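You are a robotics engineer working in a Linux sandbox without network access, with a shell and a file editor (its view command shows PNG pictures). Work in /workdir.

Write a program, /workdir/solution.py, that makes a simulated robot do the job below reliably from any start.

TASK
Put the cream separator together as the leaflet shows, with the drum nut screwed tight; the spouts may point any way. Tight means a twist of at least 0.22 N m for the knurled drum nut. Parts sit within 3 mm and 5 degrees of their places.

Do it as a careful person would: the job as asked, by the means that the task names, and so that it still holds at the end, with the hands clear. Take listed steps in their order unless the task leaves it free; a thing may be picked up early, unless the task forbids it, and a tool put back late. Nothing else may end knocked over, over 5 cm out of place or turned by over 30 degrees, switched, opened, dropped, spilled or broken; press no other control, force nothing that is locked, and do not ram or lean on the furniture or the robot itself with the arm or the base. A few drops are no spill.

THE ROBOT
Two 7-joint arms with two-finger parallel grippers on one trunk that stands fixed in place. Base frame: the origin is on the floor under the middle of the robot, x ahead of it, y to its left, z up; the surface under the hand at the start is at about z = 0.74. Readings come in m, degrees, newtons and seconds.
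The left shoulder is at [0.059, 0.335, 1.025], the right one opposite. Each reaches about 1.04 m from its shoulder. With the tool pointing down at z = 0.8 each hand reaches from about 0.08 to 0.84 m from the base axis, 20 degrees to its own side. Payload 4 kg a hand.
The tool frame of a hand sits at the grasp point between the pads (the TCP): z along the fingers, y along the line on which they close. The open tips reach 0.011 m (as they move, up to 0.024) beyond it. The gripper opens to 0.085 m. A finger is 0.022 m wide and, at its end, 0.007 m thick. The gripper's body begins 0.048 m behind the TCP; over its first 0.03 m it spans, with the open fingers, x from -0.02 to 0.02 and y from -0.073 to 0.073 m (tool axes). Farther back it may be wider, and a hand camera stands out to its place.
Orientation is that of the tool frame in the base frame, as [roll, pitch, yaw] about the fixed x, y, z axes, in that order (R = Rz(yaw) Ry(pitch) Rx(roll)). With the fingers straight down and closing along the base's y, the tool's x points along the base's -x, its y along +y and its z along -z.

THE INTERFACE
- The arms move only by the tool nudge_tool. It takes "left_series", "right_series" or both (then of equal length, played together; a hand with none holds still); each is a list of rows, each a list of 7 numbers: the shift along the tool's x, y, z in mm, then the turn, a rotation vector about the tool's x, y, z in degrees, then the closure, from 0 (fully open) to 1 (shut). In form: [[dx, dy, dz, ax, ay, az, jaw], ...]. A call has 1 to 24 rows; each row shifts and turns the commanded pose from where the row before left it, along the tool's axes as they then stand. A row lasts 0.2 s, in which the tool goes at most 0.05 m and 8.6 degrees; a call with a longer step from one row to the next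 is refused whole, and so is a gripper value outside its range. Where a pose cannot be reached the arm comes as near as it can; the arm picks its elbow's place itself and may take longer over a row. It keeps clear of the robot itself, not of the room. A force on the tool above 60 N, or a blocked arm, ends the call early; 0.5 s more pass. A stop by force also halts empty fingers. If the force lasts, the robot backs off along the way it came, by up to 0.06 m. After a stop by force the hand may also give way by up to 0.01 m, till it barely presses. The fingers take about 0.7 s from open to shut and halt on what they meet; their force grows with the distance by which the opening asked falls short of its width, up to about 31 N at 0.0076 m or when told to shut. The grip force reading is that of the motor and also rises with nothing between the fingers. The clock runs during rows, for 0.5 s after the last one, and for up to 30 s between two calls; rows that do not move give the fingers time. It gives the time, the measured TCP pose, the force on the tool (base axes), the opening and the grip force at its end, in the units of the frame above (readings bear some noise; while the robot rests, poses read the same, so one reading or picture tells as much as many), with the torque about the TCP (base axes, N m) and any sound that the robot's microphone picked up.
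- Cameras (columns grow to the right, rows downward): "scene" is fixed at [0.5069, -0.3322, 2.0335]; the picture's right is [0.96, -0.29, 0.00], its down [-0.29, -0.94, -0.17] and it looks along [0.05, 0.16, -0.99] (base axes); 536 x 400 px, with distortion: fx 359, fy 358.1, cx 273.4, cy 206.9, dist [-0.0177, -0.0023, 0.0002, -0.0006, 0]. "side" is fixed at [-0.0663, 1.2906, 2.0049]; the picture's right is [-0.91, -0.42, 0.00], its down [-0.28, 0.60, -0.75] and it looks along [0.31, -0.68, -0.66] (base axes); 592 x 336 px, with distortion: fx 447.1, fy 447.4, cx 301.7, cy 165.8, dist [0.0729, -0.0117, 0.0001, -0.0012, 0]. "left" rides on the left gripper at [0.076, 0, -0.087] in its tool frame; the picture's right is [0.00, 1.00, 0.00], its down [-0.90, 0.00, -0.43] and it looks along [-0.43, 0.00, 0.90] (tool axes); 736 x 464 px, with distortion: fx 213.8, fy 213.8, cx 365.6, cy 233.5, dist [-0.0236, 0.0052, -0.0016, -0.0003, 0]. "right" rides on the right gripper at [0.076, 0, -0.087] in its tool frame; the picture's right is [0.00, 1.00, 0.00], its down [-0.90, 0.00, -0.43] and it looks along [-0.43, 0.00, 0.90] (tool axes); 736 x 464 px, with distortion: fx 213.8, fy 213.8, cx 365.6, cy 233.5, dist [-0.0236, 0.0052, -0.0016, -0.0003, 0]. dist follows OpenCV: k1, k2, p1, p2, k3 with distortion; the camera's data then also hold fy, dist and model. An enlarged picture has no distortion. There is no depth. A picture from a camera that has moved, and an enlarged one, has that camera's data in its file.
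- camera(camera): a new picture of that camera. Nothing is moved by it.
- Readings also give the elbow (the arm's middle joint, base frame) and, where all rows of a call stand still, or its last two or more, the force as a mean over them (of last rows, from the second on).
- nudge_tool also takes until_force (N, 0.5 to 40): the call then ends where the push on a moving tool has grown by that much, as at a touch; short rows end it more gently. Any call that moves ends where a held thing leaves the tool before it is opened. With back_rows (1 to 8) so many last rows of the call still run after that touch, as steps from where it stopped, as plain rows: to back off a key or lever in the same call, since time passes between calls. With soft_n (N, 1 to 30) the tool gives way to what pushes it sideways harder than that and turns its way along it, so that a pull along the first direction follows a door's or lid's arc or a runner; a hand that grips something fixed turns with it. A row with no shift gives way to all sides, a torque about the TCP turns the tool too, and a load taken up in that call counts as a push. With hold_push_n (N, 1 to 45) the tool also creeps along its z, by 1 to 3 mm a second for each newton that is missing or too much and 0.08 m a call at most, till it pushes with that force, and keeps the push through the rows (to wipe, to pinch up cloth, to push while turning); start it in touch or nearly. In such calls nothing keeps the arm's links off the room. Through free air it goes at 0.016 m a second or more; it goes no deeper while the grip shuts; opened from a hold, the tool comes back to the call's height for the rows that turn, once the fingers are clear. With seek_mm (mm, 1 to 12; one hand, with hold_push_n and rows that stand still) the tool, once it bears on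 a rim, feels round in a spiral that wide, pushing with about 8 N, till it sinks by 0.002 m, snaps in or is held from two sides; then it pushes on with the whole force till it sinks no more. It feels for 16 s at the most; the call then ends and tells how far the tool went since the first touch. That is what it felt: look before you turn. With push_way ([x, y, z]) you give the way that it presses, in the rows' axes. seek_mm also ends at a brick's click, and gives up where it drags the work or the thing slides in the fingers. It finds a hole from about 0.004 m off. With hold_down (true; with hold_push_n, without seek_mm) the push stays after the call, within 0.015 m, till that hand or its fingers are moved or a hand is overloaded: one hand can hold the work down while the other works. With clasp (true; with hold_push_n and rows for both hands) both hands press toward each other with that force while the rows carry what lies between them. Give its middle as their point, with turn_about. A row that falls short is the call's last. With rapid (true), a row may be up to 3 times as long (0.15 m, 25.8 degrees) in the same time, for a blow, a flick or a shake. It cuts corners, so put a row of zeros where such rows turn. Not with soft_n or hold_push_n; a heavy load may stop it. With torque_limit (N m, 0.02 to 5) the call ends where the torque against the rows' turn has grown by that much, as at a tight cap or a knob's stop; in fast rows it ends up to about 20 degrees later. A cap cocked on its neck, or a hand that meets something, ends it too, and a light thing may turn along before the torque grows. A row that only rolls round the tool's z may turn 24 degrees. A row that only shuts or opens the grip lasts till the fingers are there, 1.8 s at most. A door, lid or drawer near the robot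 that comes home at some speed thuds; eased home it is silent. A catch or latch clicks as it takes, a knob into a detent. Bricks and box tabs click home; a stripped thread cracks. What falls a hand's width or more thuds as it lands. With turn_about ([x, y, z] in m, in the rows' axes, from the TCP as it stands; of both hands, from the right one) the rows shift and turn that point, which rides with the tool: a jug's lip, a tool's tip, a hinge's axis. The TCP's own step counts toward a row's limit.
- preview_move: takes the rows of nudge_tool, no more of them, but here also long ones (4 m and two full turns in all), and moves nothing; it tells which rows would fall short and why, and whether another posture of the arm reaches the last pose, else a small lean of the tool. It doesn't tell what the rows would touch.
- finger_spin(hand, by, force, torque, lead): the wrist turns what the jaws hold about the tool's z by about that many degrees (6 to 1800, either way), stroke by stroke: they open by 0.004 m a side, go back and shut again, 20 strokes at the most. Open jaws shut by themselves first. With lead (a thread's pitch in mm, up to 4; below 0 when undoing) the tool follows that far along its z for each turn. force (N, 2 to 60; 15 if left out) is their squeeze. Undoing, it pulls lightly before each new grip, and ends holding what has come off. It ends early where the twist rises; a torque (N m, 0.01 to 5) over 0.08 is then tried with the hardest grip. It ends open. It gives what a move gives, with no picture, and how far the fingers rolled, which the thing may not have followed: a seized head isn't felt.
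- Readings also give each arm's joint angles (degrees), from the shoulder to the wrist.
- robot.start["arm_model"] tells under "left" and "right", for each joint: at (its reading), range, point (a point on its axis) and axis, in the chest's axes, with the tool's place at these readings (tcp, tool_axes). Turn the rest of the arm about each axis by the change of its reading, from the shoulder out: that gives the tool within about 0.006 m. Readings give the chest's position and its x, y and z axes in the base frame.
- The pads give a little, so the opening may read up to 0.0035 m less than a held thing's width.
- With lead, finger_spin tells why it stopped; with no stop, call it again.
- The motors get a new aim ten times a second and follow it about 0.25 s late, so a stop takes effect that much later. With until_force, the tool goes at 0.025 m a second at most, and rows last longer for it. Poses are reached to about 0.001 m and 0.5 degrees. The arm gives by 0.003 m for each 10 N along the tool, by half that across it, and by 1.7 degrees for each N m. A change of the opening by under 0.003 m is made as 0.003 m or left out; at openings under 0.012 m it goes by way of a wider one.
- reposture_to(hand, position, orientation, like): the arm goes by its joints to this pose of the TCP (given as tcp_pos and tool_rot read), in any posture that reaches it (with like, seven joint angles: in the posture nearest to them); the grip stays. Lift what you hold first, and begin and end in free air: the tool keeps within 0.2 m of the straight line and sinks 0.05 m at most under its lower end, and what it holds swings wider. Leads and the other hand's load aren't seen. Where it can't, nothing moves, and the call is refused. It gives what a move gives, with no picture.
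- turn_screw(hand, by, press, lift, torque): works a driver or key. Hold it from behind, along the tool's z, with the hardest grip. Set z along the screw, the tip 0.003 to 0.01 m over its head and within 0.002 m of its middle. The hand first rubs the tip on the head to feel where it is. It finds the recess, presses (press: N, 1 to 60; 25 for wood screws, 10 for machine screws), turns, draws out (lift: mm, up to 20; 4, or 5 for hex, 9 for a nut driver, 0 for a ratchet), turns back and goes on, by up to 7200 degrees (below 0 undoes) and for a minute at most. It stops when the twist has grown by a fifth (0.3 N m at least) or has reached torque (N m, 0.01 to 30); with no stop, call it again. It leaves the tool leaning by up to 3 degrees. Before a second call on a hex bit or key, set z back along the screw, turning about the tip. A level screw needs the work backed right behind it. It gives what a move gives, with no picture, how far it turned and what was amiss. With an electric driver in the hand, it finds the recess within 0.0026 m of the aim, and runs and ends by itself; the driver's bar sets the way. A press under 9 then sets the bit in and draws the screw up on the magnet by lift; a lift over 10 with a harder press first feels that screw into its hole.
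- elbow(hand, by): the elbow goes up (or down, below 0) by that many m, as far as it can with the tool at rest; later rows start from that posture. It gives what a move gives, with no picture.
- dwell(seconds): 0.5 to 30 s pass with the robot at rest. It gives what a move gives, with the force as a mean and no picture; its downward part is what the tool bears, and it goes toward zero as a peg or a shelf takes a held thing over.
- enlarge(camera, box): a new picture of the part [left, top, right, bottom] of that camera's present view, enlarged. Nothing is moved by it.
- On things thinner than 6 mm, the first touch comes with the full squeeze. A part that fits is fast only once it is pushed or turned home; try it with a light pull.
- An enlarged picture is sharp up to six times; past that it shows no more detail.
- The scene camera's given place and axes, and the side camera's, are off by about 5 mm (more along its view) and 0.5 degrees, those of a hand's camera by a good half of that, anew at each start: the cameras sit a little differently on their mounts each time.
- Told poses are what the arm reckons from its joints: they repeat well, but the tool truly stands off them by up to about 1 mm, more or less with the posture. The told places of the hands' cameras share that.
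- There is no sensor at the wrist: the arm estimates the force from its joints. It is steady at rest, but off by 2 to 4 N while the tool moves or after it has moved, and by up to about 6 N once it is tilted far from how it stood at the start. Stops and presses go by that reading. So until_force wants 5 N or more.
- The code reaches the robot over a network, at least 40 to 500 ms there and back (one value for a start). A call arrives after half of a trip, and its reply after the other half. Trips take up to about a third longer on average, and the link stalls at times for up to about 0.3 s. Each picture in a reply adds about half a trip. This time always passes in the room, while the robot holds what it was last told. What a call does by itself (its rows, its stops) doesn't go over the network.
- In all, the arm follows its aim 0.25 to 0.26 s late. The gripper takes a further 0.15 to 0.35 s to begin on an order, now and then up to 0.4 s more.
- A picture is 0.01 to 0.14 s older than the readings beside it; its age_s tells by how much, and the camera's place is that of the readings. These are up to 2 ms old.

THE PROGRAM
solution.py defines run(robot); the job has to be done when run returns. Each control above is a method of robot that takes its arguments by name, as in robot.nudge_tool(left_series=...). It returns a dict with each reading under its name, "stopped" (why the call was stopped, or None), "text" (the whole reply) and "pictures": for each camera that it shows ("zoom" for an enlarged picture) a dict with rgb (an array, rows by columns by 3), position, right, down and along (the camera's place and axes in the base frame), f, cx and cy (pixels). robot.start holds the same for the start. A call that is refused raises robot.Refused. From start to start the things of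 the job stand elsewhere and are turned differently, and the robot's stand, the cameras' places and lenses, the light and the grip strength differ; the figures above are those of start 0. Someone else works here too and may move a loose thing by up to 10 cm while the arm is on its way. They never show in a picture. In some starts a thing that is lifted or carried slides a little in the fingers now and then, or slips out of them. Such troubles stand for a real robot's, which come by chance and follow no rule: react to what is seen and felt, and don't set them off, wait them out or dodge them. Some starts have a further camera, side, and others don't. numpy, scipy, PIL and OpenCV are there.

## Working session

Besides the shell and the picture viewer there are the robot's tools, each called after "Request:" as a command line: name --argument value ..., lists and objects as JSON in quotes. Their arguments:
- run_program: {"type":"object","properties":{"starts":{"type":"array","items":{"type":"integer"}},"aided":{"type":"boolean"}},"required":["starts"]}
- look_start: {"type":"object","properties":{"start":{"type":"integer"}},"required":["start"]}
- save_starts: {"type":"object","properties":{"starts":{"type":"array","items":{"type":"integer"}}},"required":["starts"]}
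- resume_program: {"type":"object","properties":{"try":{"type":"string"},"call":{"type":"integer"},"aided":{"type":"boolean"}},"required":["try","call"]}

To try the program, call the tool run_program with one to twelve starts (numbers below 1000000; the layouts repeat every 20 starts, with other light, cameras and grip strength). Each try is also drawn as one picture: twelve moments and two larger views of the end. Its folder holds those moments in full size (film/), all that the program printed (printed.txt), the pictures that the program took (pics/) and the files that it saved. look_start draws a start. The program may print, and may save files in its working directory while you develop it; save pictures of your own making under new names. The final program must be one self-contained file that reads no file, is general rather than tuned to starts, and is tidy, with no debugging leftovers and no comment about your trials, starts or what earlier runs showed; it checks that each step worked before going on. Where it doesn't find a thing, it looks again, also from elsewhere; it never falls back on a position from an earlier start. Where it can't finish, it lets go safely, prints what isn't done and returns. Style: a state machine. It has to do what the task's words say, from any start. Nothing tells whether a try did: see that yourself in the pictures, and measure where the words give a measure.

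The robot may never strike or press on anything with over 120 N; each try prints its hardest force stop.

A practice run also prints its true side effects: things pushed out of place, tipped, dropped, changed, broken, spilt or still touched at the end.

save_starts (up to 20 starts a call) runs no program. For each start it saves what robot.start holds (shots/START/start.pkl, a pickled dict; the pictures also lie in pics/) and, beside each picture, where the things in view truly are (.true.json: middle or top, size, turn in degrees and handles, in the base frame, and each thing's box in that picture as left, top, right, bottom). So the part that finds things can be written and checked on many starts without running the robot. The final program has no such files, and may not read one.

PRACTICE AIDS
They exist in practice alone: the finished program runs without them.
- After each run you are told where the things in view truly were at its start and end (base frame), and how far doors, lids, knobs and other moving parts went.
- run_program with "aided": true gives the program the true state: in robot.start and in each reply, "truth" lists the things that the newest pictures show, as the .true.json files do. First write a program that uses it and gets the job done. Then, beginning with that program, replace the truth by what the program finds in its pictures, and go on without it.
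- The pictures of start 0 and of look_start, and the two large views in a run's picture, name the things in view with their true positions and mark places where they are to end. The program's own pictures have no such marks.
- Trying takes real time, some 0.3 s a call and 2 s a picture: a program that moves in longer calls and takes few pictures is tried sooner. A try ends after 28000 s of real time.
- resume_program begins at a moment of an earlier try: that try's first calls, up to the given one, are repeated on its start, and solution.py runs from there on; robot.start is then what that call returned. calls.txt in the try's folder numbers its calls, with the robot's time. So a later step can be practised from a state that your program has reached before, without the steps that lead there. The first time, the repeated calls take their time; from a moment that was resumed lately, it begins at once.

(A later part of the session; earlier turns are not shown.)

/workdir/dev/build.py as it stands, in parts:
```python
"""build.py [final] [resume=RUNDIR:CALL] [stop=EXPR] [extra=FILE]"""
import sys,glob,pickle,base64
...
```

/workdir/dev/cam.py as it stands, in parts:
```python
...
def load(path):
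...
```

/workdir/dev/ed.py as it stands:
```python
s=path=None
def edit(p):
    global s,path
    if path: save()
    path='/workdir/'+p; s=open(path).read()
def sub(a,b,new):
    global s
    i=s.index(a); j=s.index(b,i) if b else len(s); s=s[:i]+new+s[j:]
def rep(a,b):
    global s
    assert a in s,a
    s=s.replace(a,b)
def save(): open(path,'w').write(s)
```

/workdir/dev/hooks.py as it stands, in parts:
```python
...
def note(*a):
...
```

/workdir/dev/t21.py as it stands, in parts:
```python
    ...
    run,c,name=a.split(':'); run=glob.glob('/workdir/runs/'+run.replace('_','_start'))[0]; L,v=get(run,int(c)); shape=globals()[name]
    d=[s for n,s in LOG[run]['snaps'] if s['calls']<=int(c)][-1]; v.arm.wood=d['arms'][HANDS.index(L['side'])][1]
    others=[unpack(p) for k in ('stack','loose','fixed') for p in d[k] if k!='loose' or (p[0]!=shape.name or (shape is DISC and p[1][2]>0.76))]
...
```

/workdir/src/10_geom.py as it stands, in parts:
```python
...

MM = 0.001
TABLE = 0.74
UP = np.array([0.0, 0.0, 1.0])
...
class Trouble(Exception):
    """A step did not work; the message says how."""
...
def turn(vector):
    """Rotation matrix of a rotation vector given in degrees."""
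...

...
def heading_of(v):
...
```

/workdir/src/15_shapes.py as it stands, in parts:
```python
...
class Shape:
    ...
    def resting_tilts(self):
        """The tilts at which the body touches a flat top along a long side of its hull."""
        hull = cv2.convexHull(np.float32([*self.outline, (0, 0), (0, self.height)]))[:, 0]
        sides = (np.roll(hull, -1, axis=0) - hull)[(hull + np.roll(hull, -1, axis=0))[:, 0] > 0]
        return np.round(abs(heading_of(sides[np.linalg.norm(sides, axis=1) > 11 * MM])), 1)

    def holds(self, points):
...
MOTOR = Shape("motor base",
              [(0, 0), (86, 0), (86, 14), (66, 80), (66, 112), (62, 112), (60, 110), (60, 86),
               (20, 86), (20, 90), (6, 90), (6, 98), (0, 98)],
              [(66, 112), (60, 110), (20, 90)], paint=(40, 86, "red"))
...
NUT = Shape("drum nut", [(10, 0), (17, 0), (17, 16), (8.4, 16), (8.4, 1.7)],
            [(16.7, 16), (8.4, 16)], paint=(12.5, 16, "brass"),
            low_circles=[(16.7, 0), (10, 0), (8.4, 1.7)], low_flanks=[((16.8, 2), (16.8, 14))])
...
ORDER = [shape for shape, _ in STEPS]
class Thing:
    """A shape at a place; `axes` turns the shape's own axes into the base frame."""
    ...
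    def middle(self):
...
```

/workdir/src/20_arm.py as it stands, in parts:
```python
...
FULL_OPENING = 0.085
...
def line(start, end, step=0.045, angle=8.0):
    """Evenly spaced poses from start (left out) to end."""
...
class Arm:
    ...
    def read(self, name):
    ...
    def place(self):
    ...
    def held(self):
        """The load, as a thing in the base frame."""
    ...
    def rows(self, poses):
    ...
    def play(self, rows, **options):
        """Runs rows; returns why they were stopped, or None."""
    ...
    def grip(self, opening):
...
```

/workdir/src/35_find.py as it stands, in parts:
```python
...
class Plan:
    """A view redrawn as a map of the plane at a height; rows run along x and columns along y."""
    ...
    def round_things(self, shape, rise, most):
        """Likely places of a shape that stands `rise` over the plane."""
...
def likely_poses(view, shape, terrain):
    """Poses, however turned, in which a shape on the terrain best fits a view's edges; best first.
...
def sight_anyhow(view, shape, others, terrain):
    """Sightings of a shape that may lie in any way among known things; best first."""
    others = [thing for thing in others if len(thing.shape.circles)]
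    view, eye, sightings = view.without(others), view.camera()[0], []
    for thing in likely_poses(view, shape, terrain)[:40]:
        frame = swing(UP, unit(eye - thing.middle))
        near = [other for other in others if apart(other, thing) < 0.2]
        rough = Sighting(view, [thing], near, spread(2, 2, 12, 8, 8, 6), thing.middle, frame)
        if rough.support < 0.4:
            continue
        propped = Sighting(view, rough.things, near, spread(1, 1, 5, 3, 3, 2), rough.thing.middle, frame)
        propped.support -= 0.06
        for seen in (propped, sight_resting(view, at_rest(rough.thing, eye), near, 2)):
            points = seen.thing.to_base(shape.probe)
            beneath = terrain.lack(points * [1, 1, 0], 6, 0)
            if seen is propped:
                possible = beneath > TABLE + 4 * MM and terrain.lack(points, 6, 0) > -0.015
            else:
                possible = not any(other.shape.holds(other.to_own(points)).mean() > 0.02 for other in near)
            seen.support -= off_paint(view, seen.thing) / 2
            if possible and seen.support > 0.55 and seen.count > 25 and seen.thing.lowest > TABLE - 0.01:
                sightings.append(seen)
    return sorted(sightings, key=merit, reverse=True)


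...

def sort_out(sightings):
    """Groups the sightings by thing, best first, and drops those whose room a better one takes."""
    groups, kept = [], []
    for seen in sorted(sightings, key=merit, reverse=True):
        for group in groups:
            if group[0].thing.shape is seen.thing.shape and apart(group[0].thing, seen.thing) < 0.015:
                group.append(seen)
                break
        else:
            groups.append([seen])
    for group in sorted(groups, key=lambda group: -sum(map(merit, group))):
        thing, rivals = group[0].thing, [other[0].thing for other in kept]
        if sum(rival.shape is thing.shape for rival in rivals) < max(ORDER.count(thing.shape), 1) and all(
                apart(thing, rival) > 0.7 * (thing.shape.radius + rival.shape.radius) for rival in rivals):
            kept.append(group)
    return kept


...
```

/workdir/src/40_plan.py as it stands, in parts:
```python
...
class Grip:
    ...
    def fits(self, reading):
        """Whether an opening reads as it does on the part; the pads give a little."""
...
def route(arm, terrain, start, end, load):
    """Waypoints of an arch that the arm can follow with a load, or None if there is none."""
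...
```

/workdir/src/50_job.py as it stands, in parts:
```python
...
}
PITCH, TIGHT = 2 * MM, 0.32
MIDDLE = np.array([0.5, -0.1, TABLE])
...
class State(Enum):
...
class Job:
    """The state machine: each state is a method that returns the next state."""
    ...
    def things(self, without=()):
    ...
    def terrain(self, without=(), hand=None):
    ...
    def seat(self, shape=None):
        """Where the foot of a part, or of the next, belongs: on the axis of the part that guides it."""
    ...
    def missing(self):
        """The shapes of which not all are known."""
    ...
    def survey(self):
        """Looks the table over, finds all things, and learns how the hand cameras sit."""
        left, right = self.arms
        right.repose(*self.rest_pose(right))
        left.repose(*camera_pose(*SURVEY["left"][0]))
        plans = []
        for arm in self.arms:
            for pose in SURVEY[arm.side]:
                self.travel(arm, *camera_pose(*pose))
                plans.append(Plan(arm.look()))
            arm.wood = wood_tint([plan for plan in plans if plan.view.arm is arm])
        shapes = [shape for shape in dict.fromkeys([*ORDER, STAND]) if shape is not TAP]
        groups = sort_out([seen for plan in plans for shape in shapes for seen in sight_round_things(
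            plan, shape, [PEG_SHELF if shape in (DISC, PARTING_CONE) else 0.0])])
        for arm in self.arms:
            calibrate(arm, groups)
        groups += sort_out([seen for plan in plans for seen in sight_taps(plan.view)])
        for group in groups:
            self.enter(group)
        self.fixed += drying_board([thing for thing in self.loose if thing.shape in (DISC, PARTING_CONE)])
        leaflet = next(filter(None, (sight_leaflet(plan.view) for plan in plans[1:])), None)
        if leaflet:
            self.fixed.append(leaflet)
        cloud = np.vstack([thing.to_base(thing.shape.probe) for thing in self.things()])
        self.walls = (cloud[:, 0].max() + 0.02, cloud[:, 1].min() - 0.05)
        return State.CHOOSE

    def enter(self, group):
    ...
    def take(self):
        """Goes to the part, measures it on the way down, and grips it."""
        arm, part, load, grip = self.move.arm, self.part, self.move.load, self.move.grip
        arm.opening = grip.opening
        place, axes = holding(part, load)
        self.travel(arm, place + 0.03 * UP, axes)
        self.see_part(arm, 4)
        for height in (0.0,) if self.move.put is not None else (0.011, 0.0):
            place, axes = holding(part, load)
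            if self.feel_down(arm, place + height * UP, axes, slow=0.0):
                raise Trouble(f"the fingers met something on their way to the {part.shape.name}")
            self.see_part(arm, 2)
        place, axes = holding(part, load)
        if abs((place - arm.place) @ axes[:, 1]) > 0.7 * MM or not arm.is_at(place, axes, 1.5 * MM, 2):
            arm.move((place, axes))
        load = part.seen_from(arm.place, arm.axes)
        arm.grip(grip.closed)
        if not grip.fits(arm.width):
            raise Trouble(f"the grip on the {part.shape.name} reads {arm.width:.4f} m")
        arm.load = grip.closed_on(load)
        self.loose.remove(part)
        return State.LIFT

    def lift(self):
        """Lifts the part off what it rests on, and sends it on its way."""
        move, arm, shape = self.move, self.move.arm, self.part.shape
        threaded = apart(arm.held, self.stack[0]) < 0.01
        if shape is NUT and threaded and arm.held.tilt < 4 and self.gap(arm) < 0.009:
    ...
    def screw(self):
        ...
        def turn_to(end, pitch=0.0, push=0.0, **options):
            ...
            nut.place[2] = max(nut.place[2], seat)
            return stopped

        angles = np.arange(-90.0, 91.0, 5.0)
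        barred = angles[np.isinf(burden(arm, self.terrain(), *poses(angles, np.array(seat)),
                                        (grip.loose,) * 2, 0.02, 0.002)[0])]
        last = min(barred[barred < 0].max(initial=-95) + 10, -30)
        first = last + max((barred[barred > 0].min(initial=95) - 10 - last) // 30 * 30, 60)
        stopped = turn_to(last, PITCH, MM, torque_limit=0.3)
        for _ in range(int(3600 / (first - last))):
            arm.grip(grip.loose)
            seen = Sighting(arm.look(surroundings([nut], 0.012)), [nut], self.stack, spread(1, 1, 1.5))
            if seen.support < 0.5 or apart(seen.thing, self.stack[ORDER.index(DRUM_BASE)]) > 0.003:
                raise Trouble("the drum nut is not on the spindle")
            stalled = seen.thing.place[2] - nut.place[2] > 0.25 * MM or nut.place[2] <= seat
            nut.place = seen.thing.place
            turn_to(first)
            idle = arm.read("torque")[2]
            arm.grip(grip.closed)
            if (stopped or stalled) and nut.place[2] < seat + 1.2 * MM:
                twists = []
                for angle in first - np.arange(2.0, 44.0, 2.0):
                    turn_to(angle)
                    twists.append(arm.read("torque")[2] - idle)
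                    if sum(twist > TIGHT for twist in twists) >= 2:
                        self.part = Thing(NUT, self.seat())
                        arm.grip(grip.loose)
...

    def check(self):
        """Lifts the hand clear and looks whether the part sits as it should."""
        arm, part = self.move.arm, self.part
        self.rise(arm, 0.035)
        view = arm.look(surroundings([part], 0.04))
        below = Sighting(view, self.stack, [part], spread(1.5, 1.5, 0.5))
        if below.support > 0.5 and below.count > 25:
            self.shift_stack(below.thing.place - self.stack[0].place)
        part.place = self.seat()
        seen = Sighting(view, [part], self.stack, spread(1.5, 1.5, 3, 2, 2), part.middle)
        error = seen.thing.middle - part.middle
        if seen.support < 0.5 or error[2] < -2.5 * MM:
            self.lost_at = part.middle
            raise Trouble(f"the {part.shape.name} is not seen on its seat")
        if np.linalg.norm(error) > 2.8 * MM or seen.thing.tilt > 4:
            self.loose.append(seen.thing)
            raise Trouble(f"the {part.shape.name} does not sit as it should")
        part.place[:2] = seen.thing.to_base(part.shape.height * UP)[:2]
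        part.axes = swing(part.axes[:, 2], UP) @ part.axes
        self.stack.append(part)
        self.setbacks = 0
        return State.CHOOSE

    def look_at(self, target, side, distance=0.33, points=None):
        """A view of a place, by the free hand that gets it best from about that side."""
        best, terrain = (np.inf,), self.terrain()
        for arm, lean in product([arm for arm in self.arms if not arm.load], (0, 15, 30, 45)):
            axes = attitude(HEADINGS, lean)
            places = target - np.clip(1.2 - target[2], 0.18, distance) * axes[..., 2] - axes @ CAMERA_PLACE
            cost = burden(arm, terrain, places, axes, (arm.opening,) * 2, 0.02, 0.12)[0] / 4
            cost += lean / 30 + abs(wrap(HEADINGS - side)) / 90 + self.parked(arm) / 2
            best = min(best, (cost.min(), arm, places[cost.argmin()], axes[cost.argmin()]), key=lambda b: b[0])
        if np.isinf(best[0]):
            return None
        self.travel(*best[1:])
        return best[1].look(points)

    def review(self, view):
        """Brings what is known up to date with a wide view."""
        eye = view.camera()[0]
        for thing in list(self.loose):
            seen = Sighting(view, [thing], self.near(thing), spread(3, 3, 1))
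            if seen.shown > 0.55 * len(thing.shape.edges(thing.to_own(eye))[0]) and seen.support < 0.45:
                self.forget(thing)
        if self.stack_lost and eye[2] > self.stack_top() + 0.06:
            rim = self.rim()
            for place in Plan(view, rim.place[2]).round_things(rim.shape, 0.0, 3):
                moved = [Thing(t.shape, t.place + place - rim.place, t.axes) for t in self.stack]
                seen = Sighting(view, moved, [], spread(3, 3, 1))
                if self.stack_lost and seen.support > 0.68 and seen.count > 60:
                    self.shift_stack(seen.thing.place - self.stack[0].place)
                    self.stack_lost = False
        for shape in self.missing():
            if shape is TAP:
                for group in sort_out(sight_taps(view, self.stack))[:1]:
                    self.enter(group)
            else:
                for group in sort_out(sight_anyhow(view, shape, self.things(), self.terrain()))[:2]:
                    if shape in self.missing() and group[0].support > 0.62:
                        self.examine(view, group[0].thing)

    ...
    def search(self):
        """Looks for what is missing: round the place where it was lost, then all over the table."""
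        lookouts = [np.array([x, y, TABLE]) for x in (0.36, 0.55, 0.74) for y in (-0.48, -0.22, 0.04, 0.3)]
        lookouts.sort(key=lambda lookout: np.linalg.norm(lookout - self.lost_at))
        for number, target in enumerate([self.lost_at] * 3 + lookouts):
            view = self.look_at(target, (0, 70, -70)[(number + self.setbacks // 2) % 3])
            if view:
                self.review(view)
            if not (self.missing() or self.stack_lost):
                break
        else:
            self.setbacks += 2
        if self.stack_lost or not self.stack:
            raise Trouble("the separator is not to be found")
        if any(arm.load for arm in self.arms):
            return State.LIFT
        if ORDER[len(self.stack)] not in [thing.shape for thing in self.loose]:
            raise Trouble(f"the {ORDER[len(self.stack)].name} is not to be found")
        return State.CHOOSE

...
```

```bash
cd /workdir && python3 - <<'E'
exec(open('dev/ed.py').read())
edit('src/50_job.py')
rep("""            arm.grip(grip.closed)
            if (stopped or stalled) and nut.place[2] < seat + 1.2 * MM:
                twists = []
                for angle in first - np.arange(2.0, 44.0, 2.0):
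                    turn_to(angle)
                    twists.append(arm.read("torque")[2] - idle)
                    if sum(twist > TIGHT for twist in twists) >= 2:
                        self.part = Thing(NUT, self.seat())
                        arm.grip(grip.loose)
                        return State.CHECK
""","""            arm.grip(grip.closed)
            if not grip.fits(arm.width):
                raise Trouble(f"the grip on the drum nut reads {arm.width:.4f} m")
            if (stopped or stalled) and nut.place[2] < seat + 1.2 * MM and self.tighten(arm, idle):
                self.part = Thing(NUT, self.seat())
                arm.grip(grip.loose)
                return State.CHECK
""")
rep("""    def check(self):""","""    def tighten(self, arm, idle):
        \"\"\"Turns the nut on in small steps; tells whether the twist got high enough.\"\"\"
        centre, twists = self.seat(), []
        turns = turn(np.arange(-2.0, -44.0, -2.0)[:, None] * UP)
        for row in arm.rows(zip(centre + turns @ (arm.place - centre), turns @ arm.axes)):
            arm.play([row])
            twists.append(arm.read("torque")[2] - idle)
            if sum(twist > TIGHT for twist in twists) >= 2:
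                return True
        return False

    def check(self):""")
rep("""        self.walls = (cloud[:, 0].max() + 0.02, cloud[:, 1].min() - 0.05)
        return State.CHOOSE
""","""        self.walls = (cloud[:, 0].max() + 0.02, cloud[:, 1].min() - 0.05)
        return State.SEARCH if self.missing() else State.CHOOSE
""")
edit('src/35_find.py')
rep("""    for thing in likely_poses(view, shape, terrain)[:40]:
""","""    upright = [Thing(shape, place) for place in Plan(view).round_things(shape, 0.0, 3)]
    for thing in upright + likely_poses(view, shape, terrain)[:40]:
""")
save()
E
cat dev/env.py; python3 dev/build.py; python3 dev/t21.py 033_76:16:BOWL 033_76:424:BOWL 033_76:412:BOWL 033_76:14:BOWL; grep -h "tq=" runs/033_start7[2457]/out.txt | awk '/n=1 /' | head -0; for r in 72 74 75 77; do grep -B7 "== CHECK 13" runs/033_start$r/out.txt | sed 's/.*f=/f=/; s/ j=.*//; s/  */ /g' | tr '\n' '|'; echo; done
```

```text
import sys,pickle,glob,time,os
sys.path.insert(0,'/workdir/dev')
from mont import mont
for f in sorted(glob.glob('/workdir/src/[0-8]*.py')): exec(compile(open(f).read(),f,'exec'))
np.set_printoptions(precision=4,suppress=True,linewidth=200)
class FakeArm:
    def __init__(s,side,mount=None): s.side=side; s.mount=np.zeros(6) if mount is None else mount
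def paint(view,things,others=(),im=None,col=(0,255,0),sc=1):
    if im is None: im=cv2.resize(view.rgb[:,:,::-1],None,fx=sc,fy=sc,interpolation=cv2.INTER_CUBIC).copy()
    things=[t for t in things if len(t.shape.circles)]
    if things:
        s,e=view.edges(things,others)
        if len(s):
            for u in view.project(s): cv2.circle(im,(int(((u[0]+.5)*sc-.5)*16),int(((u[1]+.5)*sc-.5)*16)),12,col,-1,cv2.LINE_AA,4)
    return im
2242 lines
f=[-1.8 0.6 5.6] tq=[ 0.06 -0.17 -0.08] w=33.1|f=[-4. 1.2 4.4] tq=[-0.09 -0.21 -0.14] w=32.8|f=[-3.2 1.7 6. ] tq=[-0.12 -0.09 -0.14] w=32.8|f=[-1.4 0.9 3.8] tq=[0.19 0.05 0.15] w=32.4|f=[-1.9 -0.8 3.2] tq=[0.22 0.11 0.5 ] w=32.4|f=[-1.3 -0.4 4. ] tq=[0.37 0.08 0.82] w=32.4|f=[-1. -1.5 0.9] tq=[ 0.25 -0.04 0.01] w=43.6| 642.6 #334 == CHECK 13 |
f=[ 1.1 -1.7 6.2] tq=[-0.08 0.03 -0.04] w=33.3|f=[0.8 1. 7.1] tq=[-0.21 -0.05 -0.24] w=32.8|f=[ 3.3 -0.1 8.6] tq=[-0.1 0.42 0.06] w=32.5|f=[ 1. -1.3 10.8] tq=[-0.13 -0.11 0.1 ] w=32.5|f=[ 1.3 -0.5 11.7] tq=[-0.14 0.1 0.36] w=32.5|f=[ 2. -4.5 11.2] tq=[-0.08 -0.02 0.31] w=32.8|f=[0.2 1.6 0.9] tq=[-0.14 0.02 -0.11] w=43.1| 701.6 #359 == CHECK 13 |
f=[ 0.6 0.3 -0.7] tq=[ 0.16 0.11 -0.08] w=32.7|f=[ 0.7 0.9 -0.6] tq=[ 0.06 0.12 -0.1 ] w=32.4|f=[1.9 0.6 0.9] tq=[ 0.07 0.13 -0.13] w=32.4|f=[3.6 0.1 1.9] tq=[ 0.13 0.25 -0.08] w=32.4|f=[ 1.8 -0.7 2.2] tq=[ 0.08 -0.06 0.35] w=32.4|f=[2.4 1.1 2.2] tq=[-0.02 -0.26 0.45] w=32.4|f=[ 0.4 1. -0.5] tq=[-0.05 -0.01 -0.03] w=44.1| 740.5 #373 == CHECK 13 |
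f=[-4.3 -2.2 -0.7] tq=[ 0.28 -0.41 -0.07] w=33.6|f=[-3. -1.6 -0.4] tq=[ 0.14 -0.38 -0.08] w=33.2|f=[-0.5 -1.5 -0.6] tq=[ 0.26 -0.44 -0.15] w=33.2|f=[-1.9 1. 0.3] tq=[ 0.1 -0.26 -0.15] w=32.8|f=[-2. 0.9 0. ] tq=[0.34 0.14 0.04] w=32.4|f=[-3.4 0.6 -0.8] tq=[0.34 0.05 0.21] w=32.4|f=[-1.3 -1.3 -0.7] tq=[ 0.08 0.01 -0.02] w=43.6| 739.5 #335 == CHECK 13 |Traceback (most recent call last):
  File "/workdir/dev/t21.py", line 8, in <module>
    t=time.time(); S=sight_anyhow(v,shape,others,Terrain(others,d['walls'])); t=time.time()-t
                     ~~~~~~~~~~~~^^^^^^^^^^^^^^^^^^^^^^^^^^^^^^^^^^^^^^^^^^^
  File "/workdir/src/35_find.py", line 198, in sight_anyhow
    seen.support -= off_paint(view, seen.thing) / 2
                    ~~~~~~~~~^^^^^^^^^^^^^^^^^^
  File "/workdir/src/35_find.py", line 87, in off_paint
    shade = tint(colour) - view.arm.wood
            ~~~~~~~~~~~~~^~~~~~~~~~~~~~~
TypeError: unsupported operand type(s) for -: 'float' and 'NoneType'
```

```bash
cd /workdir && cat > dev/t22.py <<'E'
"""t22.py RUNS: z torques of the last tightening"""
import re,sys
for r in sys.argv[1:]:
    L=open(r+'/out.txt').read().split('\n')
    for i,l in enumerate(L):
        if '== CHECK 13' in l:
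            j=max(k for k in range(i) if 'see drum nut' in L[k])
            tq=[float(re.search(r'tq=\[([^]]*)\]',x).group(1).split()[2]) for x in L[j+1:i]]
            roll=[int(re.search(r'j=\[([^]]*)\]',x).group(1).split()[6]) for x in L[j+1:i]]
            prev=L[j-2]
            print(r[-11:],'prev stop' if 'stopped' in prev else 'prev free',re.search(r'tq=\[([^]]*)\]',prev).group(1).split()[2],'| idle',tq[0],'closed',tq[1],'|',*tq[2:-1],'| open',tq[-1])
E
python3 dev/t22.py runs/033_start* runs/031*; grep -il "crack" runs/*/out.txt
```

```text
033_start72 prev stop -0.05 | idle 0.08 closed 0.0 | 0.17 0.16 0.31 0.16 0.14 0.02 -0.08 -0.14 -0.14 0.15 0.5 0.82 | open 0.01
033_start73 prev stop -0.12 | idle 0.04 closed 0.0 | -0.02 0.07 0.01 0.15 0.42 0.37 | open -0.1
033_start74 prev stop -0.07 | idle -0.06 closed -0.08 | -0.05 -0.04 -0.24 0.06 0.1 0.36 0.31 | open -0.11
033_start75 prev stop -0.03 | idle -0.08 closed -0.06 | -0.08 -0.1 -0.13 -0.08 0.35 0.45 | open -0.03
033_start76 prev stop -0.03 | idle 0.0 closed 0.0 | 0.02 0.08 0.01 0.01 0.25 0.39 0.59 | open -0.02
033_start77 prev stop -0.06 | idle -0.2 closed -0.1 | -0.02 0.14 0.06 0.05 -0.07 -0.08 -0.15 -0.15 0.04 0.21 | open -0.02
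033_start78 prev stop 0.12 | idle -0.17 closed -0.12 | 0.03 -0.11 -0.06 -0.03 0.19 0.38 | open -0.04
033_start79 prev stop 0.18 | idle 0.15 closed 0.15 | 0.12 0.06 0.35 0.33 0.59 0.61 | open 0.02
033_start80 prev stop 0.04 | idle -0.15 closed -0.15 | -0.14 -0.08 0.07 -0.12 -0.17 -0.12 -0.2 -0.14 0.05 0.03 0.18 0.49 | open -0.1
033_start81 prev stop 0.13 | idle 0.12 closed 0.13 | 0.21 0.56 0.6 | open 0.19
033_start82 prev free -0.13 | idle -0.07 closed -0.02 | -0.07 -0.04 -0.04 0.02 0.14 0.24 0.2 0.37 0.41 | open -0.07
033_start83 prev free -0.01 | idle 0.05 closed -0.02 | -0.04 -0.13 0.07 -0.04 0.02 -0.05 -0.03 0.04 -0.06 0.03 0.0 -0.03 0.27 0.31 0.31 0.43 0.42 | open -0.01
031_start62 prev free -0.01 | idle -0.05 closed -0.06 | -0.05 0.03 -0.03 0.02 -0.04 0.05 0.03 0.01 0.1 0.07 0.06 0.13 0.18 0.31 0.37 | open 0.05
```

```bash
cd /workdir && python3 - <<'E'
exec(open('dev/ed.py').read())
edit('src/50_job.py')
rep("PITCH, TIGHT = 2 * MM, 0.32","PITCH = 2 * MM\nTIGHT, TWIST_NOISE = 0.25, 0.1  # N m")
rep("""        stopped = turn_to(last, PITCH, MM, torque_limit=0.3)
        for _""","""        stopped, idle = turn_to(last, PITCH, MM, torque_limit=0.3), [0.0]
        for _""")
rep("""            idle = arm.read("torque")[2]
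""","""            idle.append(arm.read("torque")[2])
""")
rep("self.tighten(arm, idle):","self.tighten(arm, np.mean(idle)):")
rep("""            twists.append(arm.read("torque")[2] - idle)
            if sum(twist > TIGHT for twist in twists) >= 2:
                return True
""","""            twists.insert(0, arm.read("torque")[2] - idle)
            counts = np.arange(1, len(twists) + 1)
            if (np.cumsum(twists) / counts - 2.5 * TWIST_NOISE / np.sqrt(counts) > TIGHT)[1:].any():
                return True
""")
rep("tells whether the twist got high enough.","tells whether the latest twists are surely tight.")
edit('dev/t21.py')
rep("if s['calls']<=int(c)][-1]","if s['calls']<=max(int(c),40)][-1]")
save()
E
python3 dev/build.py; python3 dev/t21.py 033_76:16:BOWL 033_76:424:BOWL 033_76:412:BOWL 033_76:14:BOWL
```

```text
2244 lines
033_76:16:BOWL 4.6s 4 [ 823 -423] low -0 tilt 57 0.72/51 | [ 839 -453] low 0 tilt 57 0.63/34 | [ 822 -313] low 0 tilt 57 0.58/42 | [ 701 -597] low -1 tilt 0 0.55/101
033_76:424:BOWL 2.7s 1 [ 697 -594] low 2 tilt 0 0.93/124
033_76:412:BOWL 1.5s 0 
033_76:14:BOWL 3.7s 0 
```

```bash
cd /workdir && python3 - <<'E'
exec(open('dev/ed.py').read())
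edit('src/10_geom.py')
rep('''        """The tilts at which the body touches a flat top along a long side of its hull."""
        hull = cv2.convexHull(np.float32([*self.outline, (0, 0), (0, self.height)]))[:, 0]
        sides = (np.roll(hull, -1, axis=0) - hull)[(hull + np.roll(hull, -1, axis=0))[:, 0] > 0]
        return np.round(abs(heading_of(sides[np.linalg.norm(sides, axis=1) > 11 * MM])), 1)
''' if False else 'MM = 0.001','MM = 0.001')
edit('src/15_shapes.py')
rep('''        """The tilts at which the body touches a flat top along a long side of its hull."""
        hull = cv2.convexHull(np.float32([*self.outline, (0, 0), (0, self.height)]))[:, 0]
        sides = (np.roll(hull, -1, axis=0) - hull)[(hull + np.roll(hull, -1, axis=0))[:, 0] > 0]
        return np.round(abs(heading_of(sides[np.linalg.norm(sides, axis=1) > 11 * MM])), 1)
''','''        """The tilts at which the body can rest on a flat top: on a side of its hull under its middle."""
        hull = cv2.convexHull(np.float32([*self.outline, (0, 0), (0, self.height)]))[:, 0]
        sides = np.roll(hull, -1, axis=0) - hull
        share = (([0, self.height / 2] - hull) * sides).sum(axis=1) / (sides ** 2).sum(axis=1)
        stable = (abs(share - 0.5) < 0.55) & ((2 * hull + sides)[:, 0] > 0)
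        return np.round(abs(heading_of(sides[stable])), 1)
''')
edit('src/35_find.py')
rep('''def sort_out(sightings):
    """Groups the sightings by thing, best first, and drops those whose room a better one takes."""
''','''def sort_out(sightings, spare=0):
    """Groups the sightings by thing, best first, and drops those whose room a better one takes.

    Of each shape it keeps as many as there are, and `spare` more.
    """
''')
rep("< max(ORDER.count(thing.shape), 1) and all(","< max(ORDER.count(thing.shape), 1) + spare and all(")
edit('src/50_job.py')
rep("sort_out(sight_anyhow(view, shape, self.things(), self.terrain()))[:2]","sort_out(sight_anyhow(view, shape, self.things(), self.terrain()), 1)[:2]")
rep("for y in (-0.48, -0.22, 0.04, 0.3)]","for y in np.arange(-0.58, 0.4, 0.22)]")
rep("""            view = self.look_at(target, (0, 70, -70)[(number + self.setbacks // 2) % 3])
""","""            size = max((shape.radius for shape in self.missing()), default=MOTOR.radius)
            view = self.look_at(target, (0, 70, -70)[(number + self.setbacks // 2) % 3], 0.31 + size)
""")
rep("def look_at(self, target, side, distance=0.33, points=None):","def look_at(self, target, side, distance, points=None):")
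save()
E
cat > dev/x_drop.py <<'E'
_fr = Job.follow_route; _DONE = set()
def _fr2(self, arm, place, axes, step=0.045):
    rnd = _J.setdefault("rnd", np.random.default_rng(int(abs(self.stack[0].place[0]) * 1e7) % 100000 if self.stack else 0)) if self.stack else None
    k = len(self.stack)
    if rnd is not None and "drops" not in _J: _J["drops"] = DROPS(rnd); note("DROPS", _J["drops"])
    if _J.get("state") == "CARRY" and arm.load and k in _J["drops"] and k not in _DONE:
        _DONE.add(k)
        poses, last = [], (arm.place, arm.axes)
        for w in route(arm, self.terrain(), last, (place, axes), arm.load):
            poses += line(last, w, step); last = w
        rows = arm.rows(poses); n = max(int(rnd.uniform(0.1, 0.9) * len(rows)), 1)
        jaw = float(np.clip(1 - (arm.width + 0.012) / FULL_OPENING, 0, 1))
        rows = rows[:n] + [r[:6] + [jaw] for r in rows[n:n + 3]]
        cut = max(len(rows) - 24, 0)
        if cut: arm.play(rows[:cut])
        arm.play(rows[cut:]); arm.play([arm.row()])
        note("DROP", arm.load.shape.name, "%d/%d" % (n, len(poses)), arm.held.place * 1000)
        raise Trouble("dropped " + arm.load.shape.name)
    return _fr(self, arm, place, axes, step)
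Job.follow_route = _fr2
E
(echo 'DROPS = lambda r: [int(k) for k in r.choice([1, 2, 2, 4, 7, 10, 11, 11, 12, 13], 6, replace=False)]'; cat dev/x_drop.py) > dev/x_dropA.py
(echo 'DROPS = lambda r: [int(k) for k in r.choice([14, 15, 16, 17, 18, 19], 3, replace=False)]'; cat dev/x_drop.py) > dev/x_dropB.py
python3 - <<'E'
exec(open('/workdir/dev/env.py').read())
for s in dict.fromkeys(ORDER): print(s.name,s.resting_tilts())
E
python3 dev/build.py extra=dev/x_dropA.py "stop=name=='SCREW' or j.setbacks>9"
```

```text
motor base [  0.  101.5 180. ]
drum base [  0.  112.3 180. ]
distributor [106.5 180.    0. ]
cone disc [180.   0.]
parting cone [114.2 180.    0. ]
drum hood [117.9 180.    0.   90. ]
drum nut [180.   0.  90.]
skim spout [180.   0.  90.]
cream spout [180.   0.  90.]
float chamber [180.   0.  90.]
float [  0.  90. 180.]
bowl [180.    0.   57.3]
tap [  0.   95.4 180. ]
2272 lines
```

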